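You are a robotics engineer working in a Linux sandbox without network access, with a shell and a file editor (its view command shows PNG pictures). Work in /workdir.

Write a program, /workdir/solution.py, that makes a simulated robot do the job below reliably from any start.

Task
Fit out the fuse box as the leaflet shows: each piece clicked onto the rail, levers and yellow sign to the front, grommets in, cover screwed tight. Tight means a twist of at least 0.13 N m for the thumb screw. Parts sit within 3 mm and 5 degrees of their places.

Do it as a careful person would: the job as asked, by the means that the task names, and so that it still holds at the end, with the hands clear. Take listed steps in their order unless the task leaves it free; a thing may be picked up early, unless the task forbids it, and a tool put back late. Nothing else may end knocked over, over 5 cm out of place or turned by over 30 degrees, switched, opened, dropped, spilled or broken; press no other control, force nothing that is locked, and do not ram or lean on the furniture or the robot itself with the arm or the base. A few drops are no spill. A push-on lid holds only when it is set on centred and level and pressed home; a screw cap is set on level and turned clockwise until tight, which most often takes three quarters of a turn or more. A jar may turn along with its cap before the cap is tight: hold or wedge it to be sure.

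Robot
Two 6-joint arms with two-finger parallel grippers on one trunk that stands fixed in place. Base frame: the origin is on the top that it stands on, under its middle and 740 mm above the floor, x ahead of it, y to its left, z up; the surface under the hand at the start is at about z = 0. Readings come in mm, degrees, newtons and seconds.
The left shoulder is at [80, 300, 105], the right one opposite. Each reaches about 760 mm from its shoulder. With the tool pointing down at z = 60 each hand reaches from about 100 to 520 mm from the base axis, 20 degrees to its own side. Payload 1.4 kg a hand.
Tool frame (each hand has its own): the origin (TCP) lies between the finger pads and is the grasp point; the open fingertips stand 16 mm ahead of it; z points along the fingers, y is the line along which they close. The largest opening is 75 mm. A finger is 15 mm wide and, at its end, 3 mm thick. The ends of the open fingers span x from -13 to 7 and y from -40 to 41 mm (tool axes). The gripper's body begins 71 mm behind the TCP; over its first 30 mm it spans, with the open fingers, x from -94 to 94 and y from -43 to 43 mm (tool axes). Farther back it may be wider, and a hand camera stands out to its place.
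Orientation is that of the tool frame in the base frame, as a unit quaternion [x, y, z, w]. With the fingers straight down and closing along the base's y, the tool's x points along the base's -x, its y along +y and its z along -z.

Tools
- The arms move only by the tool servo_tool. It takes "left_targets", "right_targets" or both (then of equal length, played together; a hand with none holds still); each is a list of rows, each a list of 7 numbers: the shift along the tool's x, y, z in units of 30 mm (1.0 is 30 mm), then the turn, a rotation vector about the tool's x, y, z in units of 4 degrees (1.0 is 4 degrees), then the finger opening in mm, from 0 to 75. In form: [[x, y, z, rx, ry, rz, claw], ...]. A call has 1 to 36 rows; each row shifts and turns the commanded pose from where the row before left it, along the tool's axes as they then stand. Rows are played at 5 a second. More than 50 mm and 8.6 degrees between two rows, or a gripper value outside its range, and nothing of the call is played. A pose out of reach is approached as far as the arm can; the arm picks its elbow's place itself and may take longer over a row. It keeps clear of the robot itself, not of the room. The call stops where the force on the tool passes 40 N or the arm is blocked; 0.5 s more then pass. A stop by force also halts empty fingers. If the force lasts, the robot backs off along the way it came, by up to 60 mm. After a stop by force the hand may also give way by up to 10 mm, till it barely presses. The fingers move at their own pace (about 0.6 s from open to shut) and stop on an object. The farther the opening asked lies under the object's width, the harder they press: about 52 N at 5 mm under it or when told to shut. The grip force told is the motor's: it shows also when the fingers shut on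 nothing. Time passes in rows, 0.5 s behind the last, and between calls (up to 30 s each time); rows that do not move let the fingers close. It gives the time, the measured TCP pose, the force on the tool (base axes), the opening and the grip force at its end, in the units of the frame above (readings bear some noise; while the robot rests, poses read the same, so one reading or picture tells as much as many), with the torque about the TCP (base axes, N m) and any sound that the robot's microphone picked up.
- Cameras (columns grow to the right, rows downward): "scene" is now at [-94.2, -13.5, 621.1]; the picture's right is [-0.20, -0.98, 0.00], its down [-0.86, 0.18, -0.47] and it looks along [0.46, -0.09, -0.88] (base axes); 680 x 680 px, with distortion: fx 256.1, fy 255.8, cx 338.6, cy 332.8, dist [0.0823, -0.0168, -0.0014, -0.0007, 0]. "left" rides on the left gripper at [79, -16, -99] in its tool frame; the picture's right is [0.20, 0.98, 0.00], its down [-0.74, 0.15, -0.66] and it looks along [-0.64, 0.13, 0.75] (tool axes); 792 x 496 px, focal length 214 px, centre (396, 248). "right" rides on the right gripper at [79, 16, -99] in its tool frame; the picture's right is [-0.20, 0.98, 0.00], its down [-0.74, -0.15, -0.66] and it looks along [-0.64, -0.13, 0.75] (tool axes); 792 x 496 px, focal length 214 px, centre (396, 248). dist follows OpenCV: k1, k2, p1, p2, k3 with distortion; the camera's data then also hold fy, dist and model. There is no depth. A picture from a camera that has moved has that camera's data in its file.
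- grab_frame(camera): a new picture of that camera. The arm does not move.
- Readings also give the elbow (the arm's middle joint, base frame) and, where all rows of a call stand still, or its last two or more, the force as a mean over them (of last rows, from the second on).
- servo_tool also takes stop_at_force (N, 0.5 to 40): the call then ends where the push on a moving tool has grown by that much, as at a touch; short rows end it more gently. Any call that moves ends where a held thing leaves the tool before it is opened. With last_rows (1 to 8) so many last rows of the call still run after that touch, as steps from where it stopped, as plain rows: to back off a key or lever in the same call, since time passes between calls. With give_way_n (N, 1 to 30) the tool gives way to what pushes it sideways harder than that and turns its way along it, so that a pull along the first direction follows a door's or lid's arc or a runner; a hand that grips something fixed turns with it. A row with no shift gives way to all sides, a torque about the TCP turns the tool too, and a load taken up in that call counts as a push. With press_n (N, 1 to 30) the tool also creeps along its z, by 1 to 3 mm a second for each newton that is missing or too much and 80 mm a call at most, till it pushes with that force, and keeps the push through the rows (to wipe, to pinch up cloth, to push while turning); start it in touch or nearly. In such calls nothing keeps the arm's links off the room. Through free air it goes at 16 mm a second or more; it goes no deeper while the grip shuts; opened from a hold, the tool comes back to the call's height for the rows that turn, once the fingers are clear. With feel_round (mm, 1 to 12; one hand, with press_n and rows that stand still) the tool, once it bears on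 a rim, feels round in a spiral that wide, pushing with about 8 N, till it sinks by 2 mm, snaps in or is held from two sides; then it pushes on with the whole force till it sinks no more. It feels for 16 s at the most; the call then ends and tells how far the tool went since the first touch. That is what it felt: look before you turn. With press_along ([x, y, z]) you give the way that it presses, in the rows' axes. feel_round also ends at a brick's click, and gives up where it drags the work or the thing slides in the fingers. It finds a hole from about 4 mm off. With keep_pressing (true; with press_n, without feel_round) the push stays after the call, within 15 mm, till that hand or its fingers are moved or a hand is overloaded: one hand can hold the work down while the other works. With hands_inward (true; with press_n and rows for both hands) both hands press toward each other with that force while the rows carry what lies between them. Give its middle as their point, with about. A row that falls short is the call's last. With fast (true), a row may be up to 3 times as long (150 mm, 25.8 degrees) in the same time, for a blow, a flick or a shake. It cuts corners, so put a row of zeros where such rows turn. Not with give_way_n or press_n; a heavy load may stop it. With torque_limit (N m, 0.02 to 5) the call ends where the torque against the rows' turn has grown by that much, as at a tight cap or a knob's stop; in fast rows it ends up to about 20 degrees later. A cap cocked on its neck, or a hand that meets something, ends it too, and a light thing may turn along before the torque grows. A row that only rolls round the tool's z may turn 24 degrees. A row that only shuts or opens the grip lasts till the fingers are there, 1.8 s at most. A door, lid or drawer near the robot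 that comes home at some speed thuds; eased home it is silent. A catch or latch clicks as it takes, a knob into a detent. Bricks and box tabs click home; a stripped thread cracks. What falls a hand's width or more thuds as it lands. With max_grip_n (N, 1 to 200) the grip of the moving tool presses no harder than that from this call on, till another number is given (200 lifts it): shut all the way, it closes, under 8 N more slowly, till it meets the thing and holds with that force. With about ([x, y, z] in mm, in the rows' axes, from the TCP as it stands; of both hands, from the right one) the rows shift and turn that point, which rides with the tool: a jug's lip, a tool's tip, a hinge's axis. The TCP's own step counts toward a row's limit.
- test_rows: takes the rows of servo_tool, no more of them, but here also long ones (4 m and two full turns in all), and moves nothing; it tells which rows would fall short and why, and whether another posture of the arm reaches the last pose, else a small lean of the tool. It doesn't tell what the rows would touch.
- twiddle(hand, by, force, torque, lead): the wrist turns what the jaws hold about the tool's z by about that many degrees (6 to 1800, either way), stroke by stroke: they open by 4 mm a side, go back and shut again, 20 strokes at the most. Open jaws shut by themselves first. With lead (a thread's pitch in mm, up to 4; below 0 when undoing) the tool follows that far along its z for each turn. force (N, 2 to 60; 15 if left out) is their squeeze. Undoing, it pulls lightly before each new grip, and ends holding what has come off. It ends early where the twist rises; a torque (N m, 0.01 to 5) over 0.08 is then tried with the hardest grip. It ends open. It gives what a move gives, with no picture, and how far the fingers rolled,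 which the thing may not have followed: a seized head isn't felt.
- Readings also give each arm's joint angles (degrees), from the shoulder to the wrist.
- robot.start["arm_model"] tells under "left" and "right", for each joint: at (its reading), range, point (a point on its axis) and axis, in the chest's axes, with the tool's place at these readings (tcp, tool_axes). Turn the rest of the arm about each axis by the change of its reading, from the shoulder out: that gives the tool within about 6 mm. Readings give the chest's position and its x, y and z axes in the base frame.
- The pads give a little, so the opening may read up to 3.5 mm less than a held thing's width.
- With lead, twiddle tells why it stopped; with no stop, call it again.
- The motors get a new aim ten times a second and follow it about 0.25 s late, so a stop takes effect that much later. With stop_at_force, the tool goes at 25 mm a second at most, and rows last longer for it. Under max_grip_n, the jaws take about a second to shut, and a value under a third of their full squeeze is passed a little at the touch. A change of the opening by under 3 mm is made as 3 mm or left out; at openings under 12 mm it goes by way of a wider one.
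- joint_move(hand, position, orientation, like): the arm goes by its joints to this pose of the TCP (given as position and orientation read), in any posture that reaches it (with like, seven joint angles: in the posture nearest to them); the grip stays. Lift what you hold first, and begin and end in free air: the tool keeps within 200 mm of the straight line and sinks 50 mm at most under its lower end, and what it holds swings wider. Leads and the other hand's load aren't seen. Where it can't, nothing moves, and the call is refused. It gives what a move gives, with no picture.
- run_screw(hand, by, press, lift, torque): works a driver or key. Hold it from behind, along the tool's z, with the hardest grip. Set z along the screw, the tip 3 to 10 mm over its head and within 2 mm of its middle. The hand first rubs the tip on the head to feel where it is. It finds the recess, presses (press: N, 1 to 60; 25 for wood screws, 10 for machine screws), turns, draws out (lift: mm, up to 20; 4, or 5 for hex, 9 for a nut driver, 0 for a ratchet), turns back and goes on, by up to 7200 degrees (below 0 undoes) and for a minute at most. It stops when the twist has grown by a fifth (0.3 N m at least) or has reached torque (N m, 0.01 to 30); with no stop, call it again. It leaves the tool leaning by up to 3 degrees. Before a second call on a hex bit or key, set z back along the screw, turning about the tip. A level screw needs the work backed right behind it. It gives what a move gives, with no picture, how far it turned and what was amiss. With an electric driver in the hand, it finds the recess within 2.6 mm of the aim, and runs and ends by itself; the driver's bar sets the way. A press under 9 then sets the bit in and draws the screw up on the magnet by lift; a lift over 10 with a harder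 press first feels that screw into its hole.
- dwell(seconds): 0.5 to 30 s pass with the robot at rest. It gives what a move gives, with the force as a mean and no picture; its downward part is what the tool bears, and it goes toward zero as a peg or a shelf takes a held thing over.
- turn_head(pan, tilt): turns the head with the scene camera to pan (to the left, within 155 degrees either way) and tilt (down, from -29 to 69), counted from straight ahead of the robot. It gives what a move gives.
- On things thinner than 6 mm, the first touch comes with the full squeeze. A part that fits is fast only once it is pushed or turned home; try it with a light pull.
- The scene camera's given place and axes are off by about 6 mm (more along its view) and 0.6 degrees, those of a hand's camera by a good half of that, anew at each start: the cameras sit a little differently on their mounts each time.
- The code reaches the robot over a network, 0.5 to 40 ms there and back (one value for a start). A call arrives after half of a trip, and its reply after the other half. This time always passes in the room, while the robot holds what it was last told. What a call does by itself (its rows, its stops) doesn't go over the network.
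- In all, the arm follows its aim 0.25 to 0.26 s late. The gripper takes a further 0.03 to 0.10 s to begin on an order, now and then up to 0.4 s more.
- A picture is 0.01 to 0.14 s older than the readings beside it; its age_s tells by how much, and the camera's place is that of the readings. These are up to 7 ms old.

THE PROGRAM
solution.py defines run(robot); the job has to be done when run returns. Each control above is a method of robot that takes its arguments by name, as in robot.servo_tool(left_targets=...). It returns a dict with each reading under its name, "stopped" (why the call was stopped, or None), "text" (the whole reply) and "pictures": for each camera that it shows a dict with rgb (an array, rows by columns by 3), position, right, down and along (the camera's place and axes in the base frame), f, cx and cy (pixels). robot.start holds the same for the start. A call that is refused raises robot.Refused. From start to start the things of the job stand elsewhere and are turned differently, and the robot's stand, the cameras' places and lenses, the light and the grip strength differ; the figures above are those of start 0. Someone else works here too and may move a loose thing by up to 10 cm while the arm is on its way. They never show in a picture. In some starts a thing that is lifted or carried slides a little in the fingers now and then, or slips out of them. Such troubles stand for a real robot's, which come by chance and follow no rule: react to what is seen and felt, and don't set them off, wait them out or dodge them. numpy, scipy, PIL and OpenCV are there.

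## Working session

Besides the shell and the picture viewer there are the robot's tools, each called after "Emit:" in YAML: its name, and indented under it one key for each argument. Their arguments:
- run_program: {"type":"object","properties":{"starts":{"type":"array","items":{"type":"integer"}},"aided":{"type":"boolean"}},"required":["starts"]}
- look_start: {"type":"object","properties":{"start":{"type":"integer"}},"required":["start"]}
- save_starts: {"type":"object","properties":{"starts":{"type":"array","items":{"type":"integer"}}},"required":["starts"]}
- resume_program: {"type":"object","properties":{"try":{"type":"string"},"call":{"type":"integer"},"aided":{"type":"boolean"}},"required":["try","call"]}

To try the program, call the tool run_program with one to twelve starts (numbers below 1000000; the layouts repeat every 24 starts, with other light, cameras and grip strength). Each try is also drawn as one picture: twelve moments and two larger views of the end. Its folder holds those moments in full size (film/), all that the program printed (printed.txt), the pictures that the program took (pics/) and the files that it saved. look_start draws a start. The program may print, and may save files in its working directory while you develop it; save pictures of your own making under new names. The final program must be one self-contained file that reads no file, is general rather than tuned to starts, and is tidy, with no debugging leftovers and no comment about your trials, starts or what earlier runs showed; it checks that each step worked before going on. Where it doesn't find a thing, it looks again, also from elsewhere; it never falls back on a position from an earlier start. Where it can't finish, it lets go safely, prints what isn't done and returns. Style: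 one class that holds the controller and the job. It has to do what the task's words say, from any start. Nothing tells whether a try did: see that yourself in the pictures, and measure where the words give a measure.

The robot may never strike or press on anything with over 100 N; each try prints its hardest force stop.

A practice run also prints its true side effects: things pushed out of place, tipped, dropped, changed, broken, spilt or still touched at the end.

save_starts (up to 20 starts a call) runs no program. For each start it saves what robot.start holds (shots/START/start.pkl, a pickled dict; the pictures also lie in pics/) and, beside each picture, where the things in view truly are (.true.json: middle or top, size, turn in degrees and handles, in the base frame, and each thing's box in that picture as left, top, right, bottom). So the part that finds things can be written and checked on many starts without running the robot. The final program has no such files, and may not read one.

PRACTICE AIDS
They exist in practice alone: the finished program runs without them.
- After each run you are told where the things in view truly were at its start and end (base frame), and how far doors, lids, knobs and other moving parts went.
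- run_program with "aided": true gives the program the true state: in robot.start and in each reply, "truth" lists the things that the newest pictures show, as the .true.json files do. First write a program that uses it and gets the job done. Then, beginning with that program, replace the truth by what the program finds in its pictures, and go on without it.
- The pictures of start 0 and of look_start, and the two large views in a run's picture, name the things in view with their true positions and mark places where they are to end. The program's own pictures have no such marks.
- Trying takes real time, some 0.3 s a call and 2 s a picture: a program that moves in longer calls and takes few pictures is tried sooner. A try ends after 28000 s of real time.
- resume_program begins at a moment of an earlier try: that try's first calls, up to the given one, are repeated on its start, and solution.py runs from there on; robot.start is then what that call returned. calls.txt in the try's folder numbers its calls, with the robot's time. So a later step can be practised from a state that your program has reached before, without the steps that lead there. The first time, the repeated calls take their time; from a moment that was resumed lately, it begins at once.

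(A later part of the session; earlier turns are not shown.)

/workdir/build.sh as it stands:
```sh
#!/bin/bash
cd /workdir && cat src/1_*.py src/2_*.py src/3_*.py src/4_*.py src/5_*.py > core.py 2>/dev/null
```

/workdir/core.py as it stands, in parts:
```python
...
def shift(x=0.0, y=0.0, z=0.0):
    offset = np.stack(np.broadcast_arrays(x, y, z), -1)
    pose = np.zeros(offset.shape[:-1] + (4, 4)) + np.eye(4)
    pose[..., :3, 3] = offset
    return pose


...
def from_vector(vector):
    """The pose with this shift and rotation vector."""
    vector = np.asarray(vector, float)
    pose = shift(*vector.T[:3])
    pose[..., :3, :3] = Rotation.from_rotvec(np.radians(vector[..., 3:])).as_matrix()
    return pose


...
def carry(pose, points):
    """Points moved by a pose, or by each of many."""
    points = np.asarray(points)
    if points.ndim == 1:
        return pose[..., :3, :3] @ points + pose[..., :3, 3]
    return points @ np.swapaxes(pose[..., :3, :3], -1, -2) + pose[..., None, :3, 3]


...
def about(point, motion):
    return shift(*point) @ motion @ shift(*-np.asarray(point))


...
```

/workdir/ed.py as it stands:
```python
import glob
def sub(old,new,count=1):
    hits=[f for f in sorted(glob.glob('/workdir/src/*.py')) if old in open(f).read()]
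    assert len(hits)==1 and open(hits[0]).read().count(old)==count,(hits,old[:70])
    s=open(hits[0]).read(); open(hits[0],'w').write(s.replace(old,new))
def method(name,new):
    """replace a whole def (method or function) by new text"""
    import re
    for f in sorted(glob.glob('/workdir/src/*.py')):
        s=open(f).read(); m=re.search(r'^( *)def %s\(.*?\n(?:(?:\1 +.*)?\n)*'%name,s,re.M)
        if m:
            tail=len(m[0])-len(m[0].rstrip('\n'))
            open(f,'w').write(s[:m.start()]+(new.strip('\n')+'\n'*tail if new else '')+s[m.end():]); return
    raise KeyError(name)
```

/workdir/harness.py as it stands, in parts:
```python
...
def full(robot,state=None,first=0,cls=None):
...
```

```bash
cd /workdir; sed -n 560,1071p src/4_class.py | head -c 29500
```

```text
        if len(self.arm.sightings) < 3:
            raise RuntimeError('the hand camera does not find the box')

    def refresh(self, view, thing):
        """Measures a thing on the bench anew. Tells whether it is still there."""
        shape, pose = thing.shape, resting(thing)
        spread = FREELY if thing.askew and thing.kind != SCREW else ON_BENCH
        for holder in self.loose(HOLDER) if thing.kind == SCREW and pose[Z, Z] > .7 else ():
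            ways = apart(holder.pose @ STANDS, pose)[0]
            if ways.min() < 10 and self.refresh(view, holder):
                pose[:3, 3], spread = (holder.pose @ STANDS)[ways.argmin(), :3, 3], IN_HOLDER
        others = self.around(view, thing)
        fits = [track(view, shape, pose, others, spread)]
        if thing.kind == SCREW and pose[Z, Z] < .7:
            fits.append(search(view, shape, pose, [carry(pose, shape.middle)[:2]], np.arange(0, 360, 15), 15, others))
        fits = [found for found in fits if found.support > ENOUGH.get(thing.kind, .62) - .15]
        if fits:
            thing.pose = max(fits, key=lambda found: found.support + max(likeness(view, shape, found.pose, others), .3)).pose
            self.check_facing(view, thing)
        return bool(fits)

    def sight_leaflet(self, view):
        """Measures the leaflet anew if a view shows more of it than any before."""
        leaflet, = self.loose(LEAFLET)
        found = track(view, leaflet.shape, leaflet.pose, self.around(view, leaflet), (15, 15, 2, .6, .6, 2))
        if found.support > .5 and found.count > max(leaflet.edges, 25):
            leaflet.pose, leaflet.edges = levelled(LEAFLET, found.pose), found.count

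    def check_facing(self, view, thing):
        """Weighs which way round a lever or the cover's sign is."""
        if thing.kind == COVER or (thing.kind in CAPS and thing.kind != 'blanking piece'):
            other = thing.pose @ MIRROR[1]
            thing.facing += difference(view, thing.shape, thing.pose, other, self.around(view, thing))
            if thing.facing < 0:
                thing.pose, thing.facing = other, -thing.facing

    def measure_grip(self, view):
        """Finds how the held thing sits in the fingers."""
        thing = self.held
        pivoted = view.tool @ about((-1, 0, 7), turn(Y, (0, -12, 12, -24, 24))) @ self.grip
        fits = [track(view, thing.shape, pose, self.around(view, thing), IN_HAND, view.tool @ turn(X, 90)) for pose in pivoted]
        found = max(fits, key=lambda result: result.count ** .25 * result.support * (1.3 if result is fits[0] else 1))
        if found.support > .4:
            thing.pose, self.grip = found.pose, inv(view.tool) @ found.pose
        return found

    # ------------------------------------------------------------ finding the things

    def loose(self, *kinds):
        return [thing for thing in self.others(self.held) if thing.kind in (kinds or STOCK) and not thing.seated]

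    def missing(self):
        """The kinds of which not all are accounted for."""
        known = [thing.kind for thing in self.things]
        return {kind for kind in STOCK if known.count(kind) < STOCK.count(kind)}

    def stray_points(self, view, margin):
        """Where on the bench a view shows edges that belong to nothing known."""
        points = on_level(view, strays(view, self.around(view), margin), 10)
        return points[self.on_bench(points, 25 + .045 * norm(points, axis=1, keepdims=True))]

    def surplus(self, thing):
        return [other.kind for other in self.things].count(thing.kind) > STOCK.count(thing.kind)

    def identify(self, view, points):
        """Tries the shapes of the job on what shows these stray edges. Returns the kind and pose that fit best."""
        others, known = self.around(view), [thing.kind for thing in self.things]
        guesses = [(kind, model(kind).shape, *lie) for kind in (WIDE[0], ORDER[3], GROMMET, SCREW)
                   + (COVER,) * (COVER not in known) for lie in model(kind).lies]
        if HOLDER not in known:
            guesses += [(HOLDER, loaded_holder(screws), np.eye(4), 360 if screws == 1 else 180) for screws in range(3)]
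        trials, sight = [], unit(points - view.pose[:3, 3])
        for kind, shape, rest, turns in guesses:
            yaws = np.arange(0, turns, min(15, 800 / shape.radius))
            found = search(view, shape, rest, [points.mean(0)[:2]], yaws, max(25, .9 * shape.radius), others)
            shown = in_sight(view, carry(found.pose, shape.corners), others).mean()
            if found.support < .4 or shown < .65 and kind in (GROMMET, SCREW):
                continue
            if kind in CAPS:
                kind = cap_kind(view, kind, found.pose, others)
                if kind is None:
                    continue
                shape = model(kind).shape
                found = max((fit(view, shape, found.pose @ way, others, ON_BENCH) for way in MIRROR),
                            key=lambda result: result.count * result.support)
            found.kind, found.alike = kind, likeness(view, shape, found.pose, others)
            found.share = (cast([(shape, found.pose)], view.pose[:3, 3], sight, 4).body == 0).mean()
            trials.append(found)
        self.trials = trials
        good = [trial for trial in trials if trial.count > 25 and trial.share > .3 and trial.support > ENOUGH.get(trial.kind, .62)
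                and trial.alike > {HOLDER: .3, SCREW: .4}.get(trial.kind, .45) and self.on_bench(trial.pose[:3, 3])]
        return max(good, key=lambda trial: trial.count * trial.support ** 2, default=None)

    def well_seen(self, view, kind, pose, *skip):
        skin = carry(pose, model(kind).skin)
        skin = skin[skin[:, 2] > .6 * skin[:, 2].max()]
        return plain_to_see(view.pose[:3, 3], skin).all() and in_sight(view, skin, self.around(view, *skip)).mean() > .85

    def find_standing_screws(self, view):
        shape = model(SCREW).shape
        for pose in (holder.pose @ stand for holder in self.loose(HOLDER) for stand in STANDS):
            taken = any(apart(screw.pose, pose)[0] < 8 for screw in self.loose(SCREW))
            if not taken and self.well_seen(view, SCREW, pose):
                found = track(view, shape, pose, self.around(view), (2, 2, 1, .6, .6, .1))
                self.trials = [Record(kind='stand', support=found.support, count=found.count, alike=likeness(view, shape, found.pose, self.around(view)), share=0)]; self.trace('stand', None)
                if found.support > .45 and found.count > 15:
                    self.add(SCREW, found.pose)

    def scan(self, view, place=None, *skip):
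        """Checks the known things in a view, or near a place in it, and adds new ones.

        Returns the points that it can make nothing of.
        """
        def near(points, radius):
            return place is None or norm((points - place)[..., :2], axis=-1) < radius

        for thing in self.loose():
            if (near(thing.pose[:3, 3], 130 + thing.shape.radius) and not any(thing is other for other in skip)
                    and self.well_seen(view, thing.kind, thing.pose, thing)
                    and (place is None or thing.kind != HOLDER)
                    and (place is None and self.surplus(thing) or not self.refresh(view, thing))):
                self.things = self.others(thing)
        puzzles = np.zeros((0, 3))
        for _ in range(16):
            if place is None:
                self.find_standing_screws(view)
            points = self.stray_points(view, 5)
            points = points[plain_to_see(view.pose[:3, 3], points) & ~within(points, puzzles, 3) & near(points, 100)]
            points = points[densest(points, 35)]
            if len(points) < (12 if place is None else 40):
                break
            found = self.identify(view, points)
            if found:
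                self.check_facing(view, self.add(found.kind, found.pose))
            else:
                puzzles = np.vstack([puzzles, points])
        return np.vstack([puzzles] + [carry(thing.pose, thing.shape.middle) for thing in self.loose() if self.surplus(thing)])

    def disturbed(self, view, place, thing):
        """Tells whether, besides a thing, something has turned up near a place."""
        count = self.count
        self.scan(view, place, thing)
        return self.count > count

    def survey(self, points, weights, wanted=STOCK):
        """Looks at points of the bench until they have been seen well, or the wanted kinds of things are all found.

        What stays a puzzle from several sides is charted as an unknown obstacle.
        """
        self.things = [thing for thing in self.things
                       if thing.kind != UNKNOWN or not within(thing.shape.middle[None], points[weights > 0], 40)[0]]
        self.surveying, eyes, failures = True, [], np.zeros(len(points))
        while len(eyes) < 24 and self.missing() & set(wanted):
            bodies = [(thing.shape, thing.pose) for thing in self.things] + [(shape, np.eye(4)) for shape in robot_shapes()[0]]
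            weights[(cast(bodies, ZENITH, unit(points - ZENITH), 12).body >= 0) & (weights < 2.5)] = 0
            goal = self.best_vantage(points, weights, eyes)
            if goal is None:
                break
            eyes.append((self.forward(goal) @ self.arm.mount)[:3, 3])
            try:
                self.travel(self.forward(goal))
            except RuntimeError:
                continue
            view = self.look()
            self.sight_leaflet(view)
            puzzling = within(points, self.scan(view), 24)
            seen = plain_to_see(eyes[-1], points) & in_sight(view, points, self.around(view, *self.loose()), 5)
            failures = np.where(seen, (failures + 1) * puzzling, failures)
            weights[:] = np.where(puzzling, (7 - 2 * failures) * (failures < 3), weights * np.where(seen, 0, .97))
        self.things = self.others(*self.loose(UNKNOWN) * (not self.missing()))
        for point in points[failures >= 3] if self.missing() else ():
            self.add(UNKNOWN, np.eye(4), solid([(disc(*point[:2], 16, (0, LYING), 8), DARK)], 99))
        self.surveying = False

    def best_vantage(self, points, weights, eyes):
        """Joint angles for a view, from a new side, of the place with most weight. Gives up what can't be seen."""
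        while True:
            open_points = np.nonzero(weights)[0]
            focus = open_points[densest(points[open_points], 190, weights[open_points])]
            if weights[focus].sum() < 2.5:
                return None
            targets = points[self.random.choice(focus, 50, p=weights[focus] / weights[focus].sum())]
            q, merit = self.vantages(targets, 230)
            order, values = np.argsort(-merit.sum(1))[:80], []
            for k in order:
                eye = (self.forward(q[k]) @ self.arm.mount)[:3, 3]
                bodies = [(thing.shape, thing.pose) for thing in self.loose(BOX, LEAFLET)]
                bodies += zip(robot_shapes()[1:3], self.links(q[k]))
                free = cast(bodies, eye, unit(targets - eye), 6).depth > norm(targets - eye, axis=1)
                free &= plain_to_see(eye, targets)
                values.append(merit[k] @ free * min([1] + [norm(eye - other) / 100 for other in eyes]))
            if values and max(values) > 5:
                return q[order[np.argmax(values)]]
            weights[focus] = 0

    def hiding_places(self):
        """Groups of points where a thing may lie that is not flat on the bench: by a puzzle, on the cover, in the box."""
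        groups, puzzles = [], np.array([thing.shape.middle * (1, 1, 0) for thing in self.loose(UNKNOWN)])
        while len(puzzles):
            near = densest(puzzles, 70)
            groups.append(puzzles[near].mean(0, keepdims=True))
            puzzles = puzzles[~near]
        floors = [thing.pose @ shift(z=PLATE) for thing in self.things if thing.kind == COVER]
        if not any(thing.kind == COVER and thing.seated for thing in self.things):
            floors.append(self.box.pose @ shift(z=FLOOR))
        return groups + [carry(floor, grid((-110, -37, 37, 110), (-38, 38), (0,))) for floor in floors]

    def agreement(self, views, kind, pose):
        """How well the second best of some views bears out a thing in a pose."""
        shape, merits = model(kind).shape, [0, 0]
        for view in views:
            others = self.around(view)
            if in_sight(view, carry(pose, shape.corners), others).mean() > .4:
                found = track(view, shape, pose, others, (3, 3, 2, 2, 2, 2))
                merits.append(found.support * likeness(view, shape, found.pose, others, True))
        self.trace('agreement %s %s' % (carry(pose, shape.middle).round(), np.round(merits[2:], 2).tolist()), None)
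        return sorted(merits)[-2]

    def hunt(self, kind):
        """Looks from several sides for a thing that lies on or leans against another."""
        for places in self.hiding_places():
            views = []
            for _ in range(3 * (kind in self.missing())):
                goal = self.best_vantage(places + (0, 0, 10), np.full(len(places), 3.0), [view.pose[:3, 3] for view in views])
                if goal is not None:
                    self.travel(self.forward(goal))
                    views.append(self.look())
            poses = [search_askew(view, kind, place, 45, self.around(view)).pose for view in views[:2] for place in places]
            self.chart(*self.loose(UNKNOWN))
            poses = [pose for pose in poses if self.gaps(carry(pose, model(kind).shape.middle)) > 3]
            merits = [self.agreement(views, kind, pose) for pose in poses]
            if max(merits, default=0) > .4:
                thing = self.add(kind, poses[np.argmax(merits)])
                thing.askew = True
                self.things = self.others(*[other for other in self.loose(UNKNOWN)
                                            if norm(other.shape.middle - thing.pose[:3, 3]) < 90])

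    def search_for(self, kind):
        if kind in self.missing():
            points = self.bench_points(30, 10)
            self.survey(points, 1.0 * (norm(points - BASE[self.hand], axis=1) < 800), [kind])
            self.hunt(kind)

    @contextlib.contextmanager
    def other_hand(self):
        """Lets the other arm work for a while, with this one folded."""
        self.park()
        try:
            self.prepare(next(hand for hand in SIDE if hand != self.fitter))
            yield
        finally:
            self.stand_clear()
            self.hand = self.fitter

    def park(self):
        """Folds the arm, turned as far to its own side as there is room."""
        self.chart()
        postures = np.array([(swing * SIDE[self.hand], *FOLDED) for swing in range(60, -61, -20)])
        self.travel(self.forward(postures[np.argmax(self.room(postures))]))

    def take_stock(self):
        """Finds the bench, the box and the loose things, and calibrates the arm that is to fit them."""
        views = self.look_round()
        for self.hand in SIDE:
            self.take_aim()
            self.glide([np.r_[self.aimed()[0], FOLDED]])
        views += self.look_round()
        self.find_bench(views)
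        if not self.find_box(views):
            for self.hand in SIDE:
                self.glide([(-35 * SIDE[self.hand], *FOLDED)])
            views = self.look_round((-75, -25, 25, 75))
            self.find_bench(views)
            if not self.find_box(views):
                raise RuntimeError('the box and its leaflet are not to be seen')
        self.find_walls(views)
        points = self.bench_points(30, 10)
        weights = np.ones(len(points))
        for view in views:
            weights[in_sight(view, points, self.around(view), 15)] = 0
        for view in views:
            weights[within(points, self.stray_points(view, 15), 25)] = 2
        self.fitter, self.hand = sorted(SIDE, key=lambda hand: norm(BASE[hand] - self.box.pose[:3, 3]))
        self.park()
        self.prepare(self.fitter)
        self.survey(points, weights * (norm(points - BASE[self.hand], axis=1) < 800))

    # ------------------------------------------------------------ planning

    def grasp_costs(self, poses, grasps, play=20):
        """For a thing in each of these poses, the cost of each grasp; infinite where it won't do."""
        tools = poses[:, None] @ np.array([grasp.pose for grasp in grasps])
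        (q, slack), (back, back_slack) = (self.inverse(tools @ shift(z=-way)) for way in (0, BACK[-1]))
        slack = np.minimum(slack, back_slack + 1)
        good = (slack > 3.5) & (tools[..., 2, 2] < -.3)
        room = np.full(good.shape, float(MARGINS[-1]))
        openings = np.array([round(grasp.width) + play for grasp in grasps])
        for opening, share in itertools.product(set(openings), (0, .8, 1.6)):
            some = good & (openings == opening)
            room[some] = np.minimum(room[some], self.clearance((q + share * (back - q))[some], opening) + 2 * (share > 0))
            good &= room > 3.9
        cost = 10 / np.maximum(slack, 1) + 8 / np.maximum(room - 2, 1) + [grasp.cost for grasp in grasps]
        for mishap in self.mishaps:
            cost += 8 * (norm((tools - mishap)[..., :3, 3], axis=-1) < 50) * (norm((tools - mishap)[..., :3, :3], axis=(2, 3)) < .5)
        return np.where(good, cost, np.inf)

    def free_places(self, thing, count):
        """Resting poses for a thing on free spots of the bench."""
        shape = model(thing.kind)
        rests = np.array([rest for rest in shape.rests if thing.kind != SCREW or rest[2, 2] < .7])
        angle, radius = self.random.uniform((-2.2, 170), (2.2, 440), (8 * count, 2)).T
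        x, y, _ = BASE[self.hand]
        poses = (shift(x + radius * np.cos(angle), y + radius * np.sin(angle))
                 @ turn(Z, self.random.uniform(0, 360, len(angle))) @ rests[np.arange(len(angle)) % len(rests)])
        points = carry(poses, shape.skin)
        return poses[self.on_bench(points, 60).all(1) & (self.gaps(points).min(1) >= 10)][:count]

    def plan(self, thing, seat):
        """The next grasp on the cheapest way to a thing's seat, or to one of many places, and where it takes the thing."""
        grasps, starts = model(thing.kind).grasps, symmetries(thing.kind, resting(thing))
        self.chart(thing, *[other for other in self.things if other.seated and thing.kind in CAPS])
        if seat.ndim == 2:
            ends = symmetries(thing.kind, seat)
            last = self.grasp_costs(ends, grasps, 12) + [0 if grasp.seats else np.inf for grasp in grasps]
        else:
            ends, last = seat, self.grasp_costs(seat, grasps)
        self.chart(thing)
        wide, tight = self.grasp_costs(starts, grasps), self.grasp_costs(starts, grasps, 9) + 5
        first = np.minimum(wide, tight)
        to_go, targets = last.min(0), ends[last.argmin(0)]
        onward = np.zeros(len(grasps), bool)
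        if (first.min(0) + to_go).min() > 12:
            places = self.free_places(thing, 600)
            costs = self.grasp_costs(places, grasps)
            way = norm(places[:, :2, 3] - thing.pose[:2, 3], axis=1) / 250
            for _ in range(3):
                via = costs + (8 + way + (costs + to_go).min(1))[:, None]
                better = via.min(0) < to_go
                to_go[better], targets[better] = via.min(0)[better], places[via.argmin(0)[better]]
                onward |= better
        start, k = np.unravel_index((first + to_go).argmin(), first.shape)
        return Record(cost=first[start, k] + to_go[k], grasp=grasps[k], start=starts[start],
                      target=targets[k], final=not onward[k],
                      opening=round(grasps[k].width) + (20 if wide[start, k] < tight[start, k] else 9))

    def plan_snatch(self, thing):
        """For a grommet that no square grasp reaches, a slanted one. It turns to fit the fingers as they shut."""
        self.chart(thing)
        start, middle, size = resting(thing), thing.shape.middle, np.ptp(thing.shape.corners, axis=0)
        heading, lean, roll, depth, rise = self.random.uniform((-40, 0, 0, 8, 0), (40, 60, 360, 14, 7), (400000, 5)).T
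        tools = shift(z=rise) @ self.leaning(carry(start, middle), heading, lean, roll) @ shift(z=-depth)
        tools, grasps = inv(start) @ tools[self.inverse(tools)[1] > 3.5], []
        for tool in tools[abs(tools[:, :3, Y]).max(1) > .7][:10000]:
            axis = abs(tool[:3, Y]).argmax()
            slant = Rotation.align_vectors(np.eye(3)[axis] * np.sign(tool[axis, Y]), tool[:3, Y])[0].as_rotvec(degrees=True)
            grasps.append(Record(pose=tool, held=about(middle, from_vector([0, 0, 0, *slant])) @ tool, width=size[axis],
                                 cost=norm(slant) / 2))
        if not grasps:
            return Record(cost=np.inf)
        costs = self.grasp_costs(start[None], grasps, 26)[0]
        grasp = grasps[costs.argmin()]
        return Record(cost=costs.min(), grasp=grasp, start=start, target=None, final=False, opening=round(grasp.width) + 26)

    def leaning(self, point, heading, lean, roll):
        """Tool poses at a point, leaning from straight down towards headings that count from straight out."""
        x, y, _ = point - BASE[self.hand]
        return shift(*point) @ turn(Z, np.degrees(np.arctan2(y, x)) + heading) @ turn(Y, 180 - lean) @ turn(Z, roll)

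    def plan_drag(self, thing):
        """A free stretch of bench that leads a thing to where it can be grasped, and a tool pose with the tip on its top."""
        self.chart(thing)
        pose = resting(thing)
        skin, middle = carry(pose, model(thing.kind).skin), carry(pose, thing.shape.middle)
        ways = np.vstack([carry(turn(Z, np.arange(0, 360, 15)), (length, 0, 0)) for length in (35, 60, 90, 130)])
        gaps = self.gaps(skin + np.linspace(0, ways, 10)[:, :, None]).min(2)
        ways = ways[(gaps[1:] >= np.minimum(gaps[0], 6)).all(0) & self.on_bench(middle + ways, 80)]
        reach = norm(middle + ways - BASE[self.hand], axis=1)
        costs = self.grasp_costs(shift(*ways.T) @ pose, model(thing.kind).grasps).min(1, initial=30)
        top = skin[skin[:, 2] > skin[:, 2].max() - 1.5].mean(0)
        tools = self.leaning(top, *grid((-40, -20, 0, 20, 40), np.arange(0, 63, 4), np.arange(0, 360, 15)).T) @ shift(*-TIP)
        astride = (abs(tools[:, :3, Y] @ pose[:3, Z]) < .2) & (abs(tools[:, Z, Y]) < .12)
        tools = tools[astride | (thing.kind != SCREW)]
        for way in ways[np.argsort(costs + abs(reach - 380) / 25 + norm(ways, axis=1) / 30)][:12]:
            q, slack = self.inverse(shift(*(np.linspace(0, way, 4) + (0, 0, 1)).T)[:, None] @ tools)
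            good = slack.min(0) > 3
            room = self.clearance(q[:, good].reshape(-1, 6), 9).reshape(4, -1).min(0)
            merit = np.minimum(slack.min(0)[good], 12) + room - 10 * abs(tools[good, Z, Y]) - 5 * tools[good, Z, Z]
            if (room > 3.9).any():
                return way, tools[good][np.argmax(np.where(room > 3.9, merit, -99))]
        return None, None

    # ------------------------------------------------------------ handling

    def pass_on(self, thing):
        """Has the other arm set a thing down where this one can take it."""
        def shift_over(thing, places):
            self.set_down(self.box.pose @ self.fetch(thing, places))

        places = self.free_places(thing, 1500)
        places = places[self.grasp_costs(places, model(thing.kind).grasps).min(1) < 6]
        with self.other_hand():
            self.do_step(shift_over, thing.kind, inv(self.box.pose) @ places)

    def drag(self, thing):
        """Draws a thing that can't be grasped where it lies to a better place, with the fingertips on its top."""
        way, tool = self.plan_drag(thing)
        if way is None:
            if self.hand == self.fitter:
                self.pass_on(thing)
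            raise RuntimeError('the %s was out of reach' % thing.kind)
        self.arm.opening = 50
        self.travel(self.forward(self.column(tool, 25)[-1]))
        start = thing.pose
        if not self.refresh(self.look(), thing):
            raise RuntimeError('the %s is not where it was' % thing.kind)
        tool = shift(*(thing.pose - start)[:2, 3]) @ tool
        self.set_fingers(9)
        self.move(shift(z=4) @ tool)
        self.settle(shift(z=4) @ tool, 2, TIP, tries=2)
        path = [self.pushing(pose, carry(pose, TIP), pull * unit(way) + (0, 0, -3))
                for pose, pull in zip(shift(*np.linspace(0, way, 8).T) @ tool, (0, 1, 2, 2, 2, 2, 2, 1))]
        self.glide(path[:1], .2); self.trace('on top', None)
        self.glide(path[1:], .15); self.trace('dragged', None)
        self.glide(self.column(self.tool(), 35), .3)
        self.set_fingers(50)
        view, pose, thing.askew = self.look(), levelled(thing.kind, thing.pose), False
        middle = carry(pose, thing.shape.middle)
        found = search(view, thing.shape, pose, [(middle + way / 2)[:2]], np.arange(-45, 46, 15), 25 + norm(way) / 2,
                       self.around(view, thing))
        thing.pose = found.pose if found.support > .4 else shift(*way) @ pose
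        if not self.refresh(view, thing):
            thing.pose = pose
            raise RuntimeError('the %s is not where it was drawn to' % thing.kind)

    def pick(self, thing, seat):
        """Goes to a thing, looks at it from close by, takes it and lifts it. Returns the plan that it follows."""
        for _ in range(6):
            step = self.plan(thing, seat)
            if not np.isfinite(step.cost) and thing.kind == GROMMET:
                step = self.plan_snatch(thing)
            if not np.isfinite(step.cost):
                self.drag(thing)
                continue
            self.arm.opening = step.opening
            stands = step.start @ step.grasp.pose @ shift(z=-BACK)
            self.travel(stands[np.argmax(self.inverse(stands)[1] > 2.4)])
            thing.pose = step.start
            view = self.look()
            if not self.refresh(view, thing):
                raise RuntimeError('the %s is not where it was' % thing.kind)
            way, angle = apart(thing.pose, step.start)
            goal = thing.pose @ step.grasp.pose
            if way < 8 and angle < 12 and self.inverse(goal)[1] > 1 and not self.disturbed(view, thing.pose[:3, 3], thing):
                break
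        else:
            raise RuntimeError('no grasp for the ' + thing.kind)
        self.move(goal @ shift(z=-6))
        self.settle(goal @ shift(z=-6), 1.5, tries=2)
        self.move(goal)
        self.settle(goal, 1.0, tries=2)
        tool = self.tool()
        self.set_fingers(0, 25 if thing.kind == SCREW else 200)
        if not step.grasp.width - 5 < self.width < step.grasp.width + 2:
            raise RuntimeError('the grasp of the %s missed' % thing.kind)
        self.held, self.grip, self.span = thing, self.squared(inv(tool) @ thing.pose, step.grasp), self.width
        thing.askew = False
        self.glide(self.column(self.tool(), 25), .3)
        return step

    @staticmethod
    def squared(grip, grasp):
        """A grip after the fingers have centred the thing and squared it up."""
        change = to_vector(grip @ grasp.pose)
        return from_vector(change * (1, 0, 1, 0, 1, 0)) @ inv(grasp.held)

    def let_go(self, room=20):
        """Opens the fingers and draws the hand back."""
        thing = self.held
        thing.pose, self.held = self.tool() @ self.grip, None
        self.set_fingers(min(75, round(self.width + room)))
        start = self.forward(self.aimed())
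        path, slack = self.inverse(start @ shift(z=-np.arange(5, 41, 5)))
        self.glide(path[slack > 0], .35)

    def set_down(self, pose):
        """Sets the held thing on the bench in a resting pose."""
        thing = self.held
        self.travel(self.forward(self.column(pose @ inv(self.grip), LYING)[-1]), .8)
        view = self.look()
        self.measure_grip(view)
        if self.disturbed(view, pose[:3, 3], thing):
            raise RuntimeError('something has been moved')
        goal = pose @ inv(self.grip)
        self.move(shift(z=5) @ goal)
        self.settle(shift(z=5) @ goal, 2, tries=2)
        self.move(shift(z=-9) @ self.forward(self.aimed()), .25)
        self.relax()
        self.let_go()
        if not self.refresh(self.look(), thing):
            raise RuntimeError('the %s did not stay as it was set down' % thing.kind)

    def fetch(self, thing, seat):
        """Gets a thing into the hand with a grasp that can seat it. Returns the seat's pose for that grasp."""
        for _ in range(6):
            step = self.pick(thing, self.box.pose @ seat)
            if step.final:
                return inv(self.box.pose) @ step.target
            if step.target is None:
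                self.put_away()
            else:
                self.set_down(step.target)
        raise RuntimeError('no way to bring the %s to its place' % thing.kind)
```

```bash
cd /workdir; sed -n 560,1071p src/4_class.py | tail -c +29501; cat src/5_job.py
```

```text
    # ------------------------------------------------------------ fitting

    def survey_seat(self):
        """Measures the held thing and the box in one picture. Returns the box's pose as seen from here."""
        view = self.look()
        self.measure_grip(view)
        found = self.sight_box(view)
        return found.pose if found.support > .3 else self.box.pose

    def hold_at(self, pose, tolerance):
        goal = pose @ inv(self.grip)
        self.move(goal)
        self.settle(goal, tolerance, self.grip[:3, 3])

    def reaches(self, pose):
        return self.inverse(pose @ inv(self.grip))[1] > 1.5

    def offset(self, pose):
        """Where the held thing is, seen from a pose, with the arm's bending under load taken off."""
        q = self.joints()
        return to_vector(inv(pose) @ self.forward(q - SAG * STIFFNESS * (self.aimed() - q)) @ self.grip)

    def press(self, pose, force=(0, 0, 0), rows=4):
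        """Aims the held thing at a pose and beyond, so that it presses with a force in the pose's axes."""
        aim = self.pushing(pose @ inv(self.grip), pose[:3, 3], pose[:3, :3] @ force)
        rows = max(rows, int(max(apart(*self.forward([self.aimed(), aim])) / np.array([25, 5]))) + 1)
        self.play(np.linspace(self.aimed(), aim, rows + 1)[1:])

    def snap_in(self, home, count):
        """Presses the held piece, harder and harder, until so many pieces are on the rail. Tells whether it snapped."""
        before = self.snaps
        for force in (12, 24, 32, 39, 46, 52):
            if self.snaps - self.pops < count:
                self.press(home, (.5, 0, -force))
        self.trace('pressed', home)
        self.press(home); self.trace('relaxed', home)
        return self.snaps > before or self.snaps - self.pops >= count

    def on_rail(self):
        return [thing for thing in self.things if thing.kind in CAPS and thing.seated]

    def leave(self, pose, room=12):
        """Lets go of a thing that is in its place."""
        thing = self.held
        thing.seated = True
        try:
            self.let_go(room)
        finally:
            thing.pose = pose

    def clip_on(self, thing, place):
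        """Hooks a piece's front foot on the rail, against its neighbour or the end stop, and presses it home."""
        seat = self.fetch(thing, place)
        self.travel(self.box.pose @ shift(-9, 0, 22) @ seat @ inv(self.grip), .7)
        tilt, beside = about((0, 18, 0), turn(X, 3.5)), 10 if thing.kind == ORDER[0] else 20
        for _ in range(4):
            home = self.survey_seat() @ place
            turned = inv(place) @ seat
            self.grip = self.grip @ inv(turned)
            seat = place
            self.press(home @ shift(-4, -3, beside) @ tilt); self.trace('beside', home)
            self.press(home @ shift(0, -3, beside) @ tilt, (1.5, 0, 0)); self.trace('against', home)
            self.press(home @ shift(0, -3, 4) @ tilt, (1.5, 0, -2)); self.trace('touch', home)
            self.press(home @ shift(0, 0, 2) @ tilt, (1.5, 3, -2)); self.trace('hook', home)
            self.press(home @ shift(0, 0, 1), (1, 2, -4)); self.trace('level', home)
            if self.offset(home)[Z] < 4 and self.snap_in(home, len(self.on_rail()) + 1):
                return self.leave(self.box.pose @ place)
            self.press(home @ shift(-2, 0, 24))
        raise RuntimeError('the %s does not click in' % thing.kind)

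    def secure(self, *_):
        """Presses the pieces down again if one was heard to pop off the rail and not to snap back."""
        pieces = self.on_rail()
        for piece in sorted(pieces, key=lambda piece: carry(inv(self.box.pose), piece.pose[:3, 3])[X]):
            if self.snaps - self.pops >= len(pieces):
                return
            self.chart(*pieces)
            grasps = [grasp for grasp in model(piece.kind).grasps if grasp.seats]
            grasp = grasps[self.grasp_costs(piece.pose[None], grasps, 12).argmin()]
            self.arm.opening = grasp.width + 12
            self.travel(piece.pose @ grasp.pose)
            self.settle(piece.pose @ grasp.pose, tries=2)
            self.set_fingers(0)
            self.held, self.grip, self.span = piece, inv(grasp.pose), self.width
            self.snap_in(piece.pose, len(pieces))
            self.leave(piece.pose)
        if self.snaps - self.pops < len(pieces):
            print('A piece may not be clicked in.')

    def slot_in(self, thing, place):
        """Dips a corner of a grommet into its notch, slides it up to the notch's side and pushes it down."""
        seat = self.fetch(thing, place)
        tilts = [turn(Y, 13 * way) for way in BOTH]
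        k = np.argmax([self.inverse(self.box.pose @ seat @ shift(z=34) @ tilt @ inv(self.grip))[1] for tilt in tilts])
        way, tilt = BOTH[k], tilts[k]
        self.travel(self.box.pose @ seat @ shift(-4 * way, 0, 42) @ tilt @ inv(self.grip), .7)
        for across in (0, 0, 1.3, -1.3, 2.5, -2.5):
            home = self.survey_seat() @ seat @ shift(y=across)
            aside = way * 6
            self.hold_at(home @ shift(-4 * way, 0, 35) @ tilt, .8); self.trace('over', home)
            self.press(home @ shift(-4 * way, 0, 23) @ tilt); self.trace('dip', home)
            if self.offset(home)[Z] < 29:
                self.press(home @ shift(z=23.5) @ tilt, (aside, 0, 0)); self.trace('hook', home)
                self.press(home @ shift(z=22) @ turn(Y, 3 * way), (aside, 0, -2)); self.trace('level', home)
                self.press(home @ shift(z=14), (aside / 2, 0, -3)); self.trace('half', home)
                if self.offset(home)[Z] < 20:
                    for force in (5, 15, 28):
                        self.press(home, (0, 0, -force)); self.trace('press', home)
                    self.press(home); self.trace('relaxed', home)
                    return self.leave(self.box.pose @ seat)
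            self.press(home @ shift(-4 * way, 0, 42) @ tilt)
        raise RuntimeError('the grommet does not go into its notch')

    def put_on(self, thing, place):
        """Dips the front right corner of the cover's window beside the pieces, slides it up to them and lowers it."""
        self.fetch(thing, place)
        tilt = about((-100, 23, 0), turn(X, 4) @ turn(Y, 1))
        self.travel(self.box.pose @ place @ shift(3, -3, 36) @ inv(self.grip), .6)
        for _ in range(5):
            home = self.survey_seat() @ place
            self.hold_at(home @ shift(3, -3, 25) @ tilt, 1.2); self.trace('over', home)
            self.press(home @ shift(3, -3, 12) @ tilt, (0, 0, -1.5)); self.trace('touch', home)
            self.press(home @ shift(z=10) @ tilt, (-3, 3, -1.5)); self.trace('hook', home)
            self.press(home @ shift(z=5), (-1.5, 1.5, -3)); self.trace('level', home)
            self.press(home, (0, 0, -5)); self.trace('down', home)
            self.press(home); self.trace('relaxed', home)
            if self.offset(home)[Z] < 3:
                return self.leave(self.box.pose @ place)
            self.press(home @ shift(z=32))
        raise RuntimeError('the cover does not go on')

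    def stand_in(self, thing, place):
        """Rocks a screw's tip into the cover's hole, stirs it into the post and starts the thread."""
        seat = self.fetch(thing, place)
        cover = next(other for other in self.things if other.kind == COVER)
        self.travel(self.box.pose @ seat @ shift(z=24) @ inv(self.grip), .7)
        for attempt, heading in enumerate((0, 180, 90, 270) * 2):
            view = self.look()
            self.measure_grip(view)
            found = track(view, cover.shape, cover.pose, self.around(view, cover), (2, 2, 1, .3, .3, .5), cover.pose)
            home = (found.pose if found.support > .4 else cover.pose) @ shift(z=-RIM) @ seat
            way = turn(Z, heading)
            tilt, short = way @ turn(Y, 5 + .7 * attempt) @ inv(way), shift(*carry(way, (-1.5, 0, 0)))
            if not self.reaches(home @ shift(z=15) @ tilt):
                continue
            self.hold_at(home @ short @ shift(z=15) @ tilt, .7); self.trace('over', home)
            self.press(home @ short @ shift(z=9) @ tilt, (0, 0, -1), 8); self.trace('touch', home)
            self.press(home @ shift(z=9) @ tilt, carry(way, (2, 0, -1.2)), 12); self.trace('hook', home)
            self.press(home @ shift(z=7), carry(way, (1.5, 0, -2.5)), 8); self.trace('level', home)
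            if self.offset(home)[Z] < 10 + attempt / 2 and self.start_thread(home):
                return self.leave(self.box.pose @ seat @ shift(z=4), 14)
            self.press(home @ shift(z=24))
        raise RuntimeError('the screw does not find its thread')

    def start_thread(self, home):
        """Stirs the held screw in the cover's hole and turns it a little. Tells whether it then holds against a pull."""
        turns = [pose for pose in home @ turn(Z, np.arange(15, -26, -5)) if self.reaches(pose @ shift(z=5))] or [home]
        for heading in (0, 180, 90, 270, 45, 225, 135, 315):
            self.press(turns[0] @ shift(z=5), carry(turn(Z, heading), (3.5, 0, -2)), 3)
            if norm(self.offset(home)[:2]) > 9:
                self.trace('astray', home)
                return False
        self.press(turns[0] @ shift(z=5), (0, 0, -4)); self.trace('down', home)
        self.press(turns[-1] @ shift(z=5), (0, 0, -4))
        self.press(turns[-1] @ shift(z=5), (0, 0, -1)); self.trace('turned', home)
        *aside, low = self.offset(home)[:3]
        self.press(turns[-1] @ shift(z=low + 4), (0, 0, 6)); self.trace('pull', home)
        if norm(aside) > 5 or self.offset(home)[Z] > low + 2.5:
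            return False
        self.press(turns[-1] @ shift(z=low))
        return True

    def tighten(self, _, place):
        """Turns a screw clockwise, stroke by stroke, until the wrist feels well over the twist asked for."""
        def standing():
            return [thing for thing in self.things if thing.kind == SCREW and apart(thing.pose, self.box.pose @ place)[0] < 9]

        if not standing():
            self.do_step(self.stand_in, SCREW, place)
        screw, = standing()
        self.chart(screw)
        poses = self.box.pose @ place @ shift(z=2.5) @ turn(Z, -np.arange(0, 720, 3)) @ model(SCREW).grasps[0].pose
        q, slack = self.inverse(poses)
        good = (slack > 6) & (self.clearance(q, 36) > 3)
        arc = max(np.split(np.arange(len(q)), np.nonzero(~good)[0]), key=len)[1:]
        if len(arc) < 20:
            raise RuntimeError('no room to turn the screw')
        back, forth = q[arc], self.inverse(shift(z=-2) @ poses[arc])[0]
        self.arm.opening = 36
        self.travel(poses[arc[0]])
        firm = tight = False
        for _ in range(1100 // len(arc) + 4):
            self.settle(poses[arc[0]], 1.5, tries=2)
            self.set_fingers(0)
            if not 14 < self.width < 21:
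                self.things = self.others(*[screw] * (self.width < 5))
                raise RuntimeError('the fingers miss the screw')
            twists = [self.play([angles]) or self.reading[self.hand + '_wrist_torque'][Z] for angles in forth[1:6]] if firm else [0] * 5
            self.trace('twists %s' % twists, None)
            tight = np.mean(twists[1:]) > TWIST
            if tight:
                self.relax()
            else:
                firm = 'torque' in (self.follow(forth[5 * firm:], torque_limit=.14) or '')
            self.set_fingers(36)
            if tight:
                screw.pose = self.box.pose @ place
                return
            self.glide(back[np.argmin(abs(back - self.aimed()).max(1))::-1])
        raise RuntimeError('the screw does not get tight')

    # ------------------------------------------------------------ the whole job

    def choose(self, kind, place):
        """The loose thing of a kind that is easiest to bring to a place."""
        self.search_for(kind)
        if kind in self.missing() and self.hand == self.fitter:
            with self.other_hand():
                self.search_for(kind)
        if not self.loose(kind):
            self.search_for(kind)
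        things = self.loose(kind)
        if not things:
            raise LookupError('no %s is to be seen' % kind)
        return min(things, key=lambda thing: self.plan(thing, self.box.pose @ place).cost) if things[1:] else things[0]

    def put_away(self):
        """Sets the held thing down close by, if possible where it can be taken again."""
        thing = self.held
        self.chart()
        places = self.free_places(thing, 900)
        costs = (self.grasp_costs(places, [Record(pose=inv(self.grip), width=self.width, cost=0)])[:, 0]
                 + np.minimum(self.grasp_costs(places, model(thing.kind).grasps).min(1), 99))
        if np.isfinite(costs).any():
            return self.set_down(places[np.argmin(costs + apart(places, self.tool() @ self.grip)[0] / 100)])
        pose = self.tool() @ self.grip
        places = shift(*(places[:, :3, 3] - pose[:3, 3]).T[:2], -carry(pose, thing.shape.corners)[:, 2].min()) @ pose
        self.set_down(places[np.argmax(self.inverse(places @ inv(self.grip))[1])])

    def recover(self, thing):
        """Frees the hand, or else looks for a thing round where it was last known to be."""
        if self.held:
            return self.leave(self.held.pose) if self.held.seated else self.put_away()
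        self.set_fingers(min(75, round(self.width) + 20))
        if thing and not thing.seated:
            self.things = self.others(thing)
            points, known = self.bench_points(30, 10), self.others()
            self.survey(points, 1.0 * (norm((points - thing.pose[:3, 3])[:, :2], axis=1) < 150), [thing.kind])
            for found in self.others(*known):
                if found.kind == thing.kind == GROMMET:
                    found.pose = tipped_over(thing.pose, found.pose)
            if self.loose(UNKNOWN):
                self.hunt(thing.kind)

    def steps(self):
        """The leaflet's steps: what is done, the kind of thing that it takes, and its place in the box."""
        widths = np.array([18 * (1 + (kind in WIDE)) for kind in ORDER])
        posts = [shift(POST_X * side, 0, RIM - 7) for side in BOTH]
        return ([(self.slot_in, GROMMET, shift(NOTCH_X * side, WALL_Y, NOTCH_Z)) for side in BOTH]
                + [(self.clip_on, kind, shift(x, 0, FOOT)) for kind, x in zip(ORDER, 99 - widths.cumsum() + widths / 2)]
                + [(self.secure, None, None), (self.put_on, COVER, shift(z=RIM))]
                + [(self.stand_in, SCREW, post) for post in posts] + [(self.tighten, None, post) for post in posts])

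    def do_step(self, action, kind, place):
        """Tries a step until it works, shunning the poses in which the hand has come to grief."""
        thing, self.mishaps = None, []
        for attempt in range(8):
            try:
                if attempt:
                    self.recover(thing)
                thing = kind and self.choose(kind, place)
                return action(thing, place)
            except self.troubles as trouble:
                if thing and thing.seated:
                    return
                print('Trying again: %s.' % trouble)
                self.mishaps.append(self.tool())
        raise RuntimeError('no more tries')

    def stand_clear(self):
        """Sets down what the hand holds and folds the arm."""
        for _ in range(3):
            try:
                self.recover(None)
                return self.park()
            except self.troubles as trouble:
                print('While standing clear: %s.' % trouble)

    def work(self):
        steps = self.steps()
        try:
            self.take_stock()
            self.mark('stock')
            while steps:
                self.do_step(*steps[0])
                steps.pop(0)
                self.mark('s%d' % (16 - len(steps)))
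            print('The fuse box is fitted out.')
        except (LookupError, *self.troubles) as trouble:
            print('Stopped: %s.' % trouble)
            print('Not done: %s.' % ', '.join(kind or action.__name__ for action, kind, _ in steps))
        self.stand_clear()

    def trace(self, tag, home):
        pass

    def mark(self, name):
        pass
```

```bash
cd /workdir; cat > e2.py <<'EOF'
from ed import *
sub("""            grasps.append(Record(pose=tool, held=about(middle, from_vector([0, 0, 0, *slant])) @ tool, width=size[axis],
                                 cost=norm(slant) / 2))""",
"""            held = about(middle, from_vector([0, 0, 0, *slant])) @ tool
            grasps.append(Record(pose=tool, held=held @ shift(y=carry(inv(held), middle)[Y]), width=size[axis],
                                 cost=norm(slant) / 2))""")
EOF
python e2.py; ./build.sh; cat > solution.py <<'EOF'
import sys; sys.path.insert(0,'/workdir')
from harness import *
def run(robot): full(robot,'/workdir/runs/053_start0/state_stock.pkl',0)
EOF
python -c "import solution"
```

```text
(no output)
```

Emit:
resume_program:
  try: "053_start0"
  call: 71

```text
start 0: the program ran to its end; ended at 3428 s after 1386 calls; force stops 0; side effects: none; picture: runs/054_start0/film.png
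truly, at the start (base frame, mm): cable grommet middle [707.0, -506.0, 13.0], turned 84.0 degrees; cable grommet middle [775.0, -383.0, 13.0], turned -67.0 degrees; fuse box cover middle [595.0, -380.0, 10.0], turned 44.0 degrees; isolator middle [401.0, -7.0, 18.0], turned 101.0 degrees; trip switch middle [-28.0, 146.0, 18.0], turned -162.0 degrees; cooker trip middle [272.0, -15.0, 35.0], turned 126.0 degrees; ring trip middle [320.0, -329.0, 9.0], turned 114.0 degrees; heater trip middle [236.0, 154.0, 9.0], turned 107.0 degrees; shed trip middle [142.0, -222.0, 9.0], turned 122.0 degrees; lighting trip middle [152.0, 57.0, 9.0], turned -59.0 degrees; lighting trip middle [76.0, -99.0, 9.0], turned 63.0 degrees; blanking piece middle [311.0, 66.0, 9.0], turned 72.0 degrees; thumb screw middle [624.0, -525.0, 19.0], turned -45.0 degrees; thumb screw middle [663.0, -564.0, 19.0], turned -45.0 degrees; leaflet middle [552.0, 57.0, 133.0], turned -45.0 degrees
truly, at the end (base frame, mm): cable grommet middle [388.0, -93.0, 56.0], turned 135.0 degrees; cable grommet middle [472.0, -178.0, 56.0], turned -45.0 degrees; fuse box cover middle [595.0, -380.0, 10.0], turned 44.0 degrees; isolator middle [436.0, -245.0, 55.0], turned -45.0 degrees; trip switch middle [410.0, -219.0, 55.0], turned -45.0 degrees; cooker trip middle [391.0, -200.0, 55.0], turned -45.0 degrees; ring trip middle [378.0, -187.0, 55.0], turned -45.0 degrees; heater trip middle [366.0, -175.0, 55.0], turned -45.0 degrees; shed trip middle [142.0, -222.0, 9.0], turned 122.0 degrees; lighting trip middle [152.0, 57.0, 9.0], turned -59.0 degrees; lighting trip middle [76.0, -99.0, 9.0], turned 63.0 degrees; blanking piece middle [311.0, 66.0, 9.0], turned 72.0 degrees; thumb screw middle [624.0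, -525.0, 19.0], turned -45.0 degrees; thumb screw middle [663.0, -564.0, 19.0], turned -45.0 degrees
no more tries. | 971 t2083 PASS black shed trip [ 151.2 -246.1] | the black shed trip is not where i x8 | no more tries. | 1070 t2359 PASS black shed trip [ 149.9 -246.2] | the black shed trip is not where i x8 | no more tries. | 1169 t2630 PASS black shed trip [ 150.7 -246.6] | the black shed trip is not where i x8 | no more tries. | 1276 t2925 PASS black shed trip [ 151.7 -246.3] | the black shed trip is not where i x8 | no more tries. | 1358 t3150 PASS black shed trip [ 149.7 -247.5] | the black shed trip is not where i x8 | no more tries. | Stopped: no more tries. | 1457 t3428 END cpu 1051
```

```bash
cd /workdir; grep -nE "SNATCH|PASS|DRAG|Trying|CHECKPOINT|plan |RECOVER" runs/054_start0/log.txt | cut -c1-170 | head -70
```

```text
1:71 t221 CHECKPOINT stock call 71
2:71 t221 plan cable grommet right cost inf lean -45 w 13.5 final 2.8s
3:71 t221 plan cable grommet right cost inf lean -45 w 13.5 final 2.5s
4:71 t221 plan cable grommet right cost inf lean -45 w 13.5 final 2.5s
5:71 t221 SNATCH cost 2.7 slant 1 w 34 [-19.6  68.3  36.5  26.9  10.    7.7]
9:94 t266 plan cable grommet right cost 3.3 lean -22 w 13.5 final 0.1s
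43:152 t341 CHECKPOINT s0 call 152
44:152 t341 plan cable grommet right cost inf lean -45 w 13.5 [ 373.7 -411.6    0. ] ypr[13.8  0.   0. ] 1.8s
45:152 t341 SNATCH cost 22.3 slant 39 w 13 [ -4.9  72.7  36.1  14.9 -17.3 -53. ]
49:174 t378 plan cable grommet right cost 3.5 lean -10 w 13.5 final 0.1s
83:235 t449 CHECKPOINT s1 call 235
84:235 t449 plan red isolator right cost 31.3 lean -105 w 45 [ 415.3 -460.7   17.7] ypr[-132.3   90. ] 1.6s
88:260 t489 plan red isolator right cost 15.9 lean -50 w 45 [ 311.6 -437.1    0. ] ypr[-124.3    0.     0. ] 2.3s
93:282 t528 plan red isolator right cost 3.8 lean -12 w 45 final 0.1s
105:306 t565 CHECKPOINT s2 call 306
106:306 t565 plan yellow trip switch right cost inf lean 12 w 45 final 2.3s
107:306 t565 PASS yellow trip switch [ -3.  162.1]
117:341 t630 plan yellow trip switch left cost 3.3 lean -120 w 45 final 0.7s
118:Trying again: no free way for the arm.
119:341 t630 RECOVER yellow trip switch held False w 75.0 tool [ 305.7 -226.2  167.2]
122:348 t648 plan yellow trip switch left cost 3.3 lean -120 w 45 final 0.6s
124:Trying again: no free way for the arm.
125:357 t664 RECOVER yellow trip switch held True w 44.4 tool [-59.9 147.2  46.3]
128:367 t680 plan yellow trip switch left cost 3.2 lean -120 w 45 final 0.9s
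130:Trying again: no free way for the arm.
131:376 t691 RECOVER yellow trip switch held True w 44.4 tool [-72.6 158.8  45.3]
134:388 t714 plan yellow trip switch left cost 3.3 lean -120 w 45 final 0.7s
136:Trying again: no free way for the arm.
137:397 t725 RECOVER yellow trip switch held True w 44.4 tool [-16.7 114.2  45.5]
140:407 t743 plan yellow trip switch left cost 2.9 lean -90 w 45 final 0.9s
146:428 t769 RECOVER None held False w 63.6 tool [ 98.3 119.   59. ]
147:Trying again: the yellow trip switch was out of reach.
148:431 t776 RECOVER yellow trip switch held False w 55.5 tool [ 139.4 -463.9  287.1]
150:433 t777 plan yellow trip switch right cost 17.6 lean -44 w 45 [ 250.8 -389.8    0. ] ypr[-121.6    0.     0. ] 1.7s
156:456 t817 plan yellow trip switch right cost 3.8 lean -12 w 45 final 0.1s
169:480 t853 CHECKPOINT s3 call 480
170:480 t853 plan orange cooker trip right cost 4.6 lean -12 w 45 final 0.1s
183:506 t897 CHECKPOINT s4 call 506
184:506 t897 plan purple ring trip right cost 33.0 lean -70 w 44.0 [ 323.8 -446.3    8.7] ypr[118.3  90. ] 2.2s
188:527 t925 plan purple ring trip right cost 17.7 lean -56 w 45 [ 310.4 -494.8    0. ] ypr[-140.7    0.     0. ] 2.1s
191:Trying again: the purple ring trip slipped out.
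192:538 t942 RECOVER purple ring trip held False w 0.0 tool [ 292.9 -390.7   41.3]
197:545 t950 plan purple ring trip right cost 20.5 lean -50 w 45 [ 340.6 -405.8    0. ] ypr[-127.2    0.     0. ] 2.1s
200:Trying again: the purple ring trip slipped out.
201:555 t973 RECOVER purple ring trip held False w 0.2 tool [ 292.6 -390.    44.1]
204:562 t985 plan purple ring trip right cost 25.9 lean -44 w 45 [ 281.6 -382.3    0. ] ypr[-115.4    0.     0. ] 2.0s
208:585 t1020 plan purple ring trip right cost 4.7 lean -12 w 45 final 0.1s
220:610 t1056 CHECKPOINT s5 call 610
221:610 t1056 plan blue heater trip right cost 32.9 lean -105 w 45 [ 221.  -232.5    8.7] ypr[-66.8  90. ] 2.3s
225:633 t1095 plan blue heater trip right cost 18.6 lean -56 w 45 [ 284.9 -359.5    0. ] ypr[123.2   0.    0. ] 1.8s
230:655 t1126 plan blue heater trip right cost 5.3 lean 12 w 45 final 0.1s
242:679 t1165 CHECKPOINT s6 call 679
243:679 t1165 plan black shed trip right cost inf lean 12 w 45 final 1.9s
244:679 t1165 PASS black shed trip [ 150.  -246.6]
245:681 t1181 plan black shed trip left cost 8.6 lean -54 w 44.0 final 1.0s
247:Trying again: the black shed trip is not where it was.
248:685 t1192 RECOVER black shed trip held False w 63.6 tool [ 190.2 -197.2   48.4]
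251:691 t1203 plan black shed trip left cost 16.6 lean -54 w 44.0 final 2.8s
253:Trying again: the black shed trip is not where it was.
254:695 t1217 RECOVER black shed trip held False w 63.6 tool [ 189.7 -196.9   49. ]
258:701 t1230 plan black shed trip left cost 24.6 lean -54 w 44.0 final 3.1s
260:Trying again: the black shed trip is not where it was.
261:705 t1247 RECOVER black shed trip held False w 63.6 tool [ 192.7 -197.2   48.3]
265:711 t1260 plan black shed trip left cost 32.8 lean -54 w 44.0 final 4.1s
267:Trying again: the black shed trip is not where it was.
268:715 t1278 RECOVER black shed trip held False w 63.6 tool [ 195.3 -194.1   59.4]
274:721 t1290 plan black shed trip left cost 40.5 lean -54 w 44.0 final 2.9s
276:Trying again: the black shed trip is not where it was.
277:725 t1313 RECOVER black shed trip held False w 63.6 tool [ 197.6 -194.    55.9]
282:732 t1326 plan black shed trip left cost 48.8 lean -54 w 44.0 final 3.1s
```

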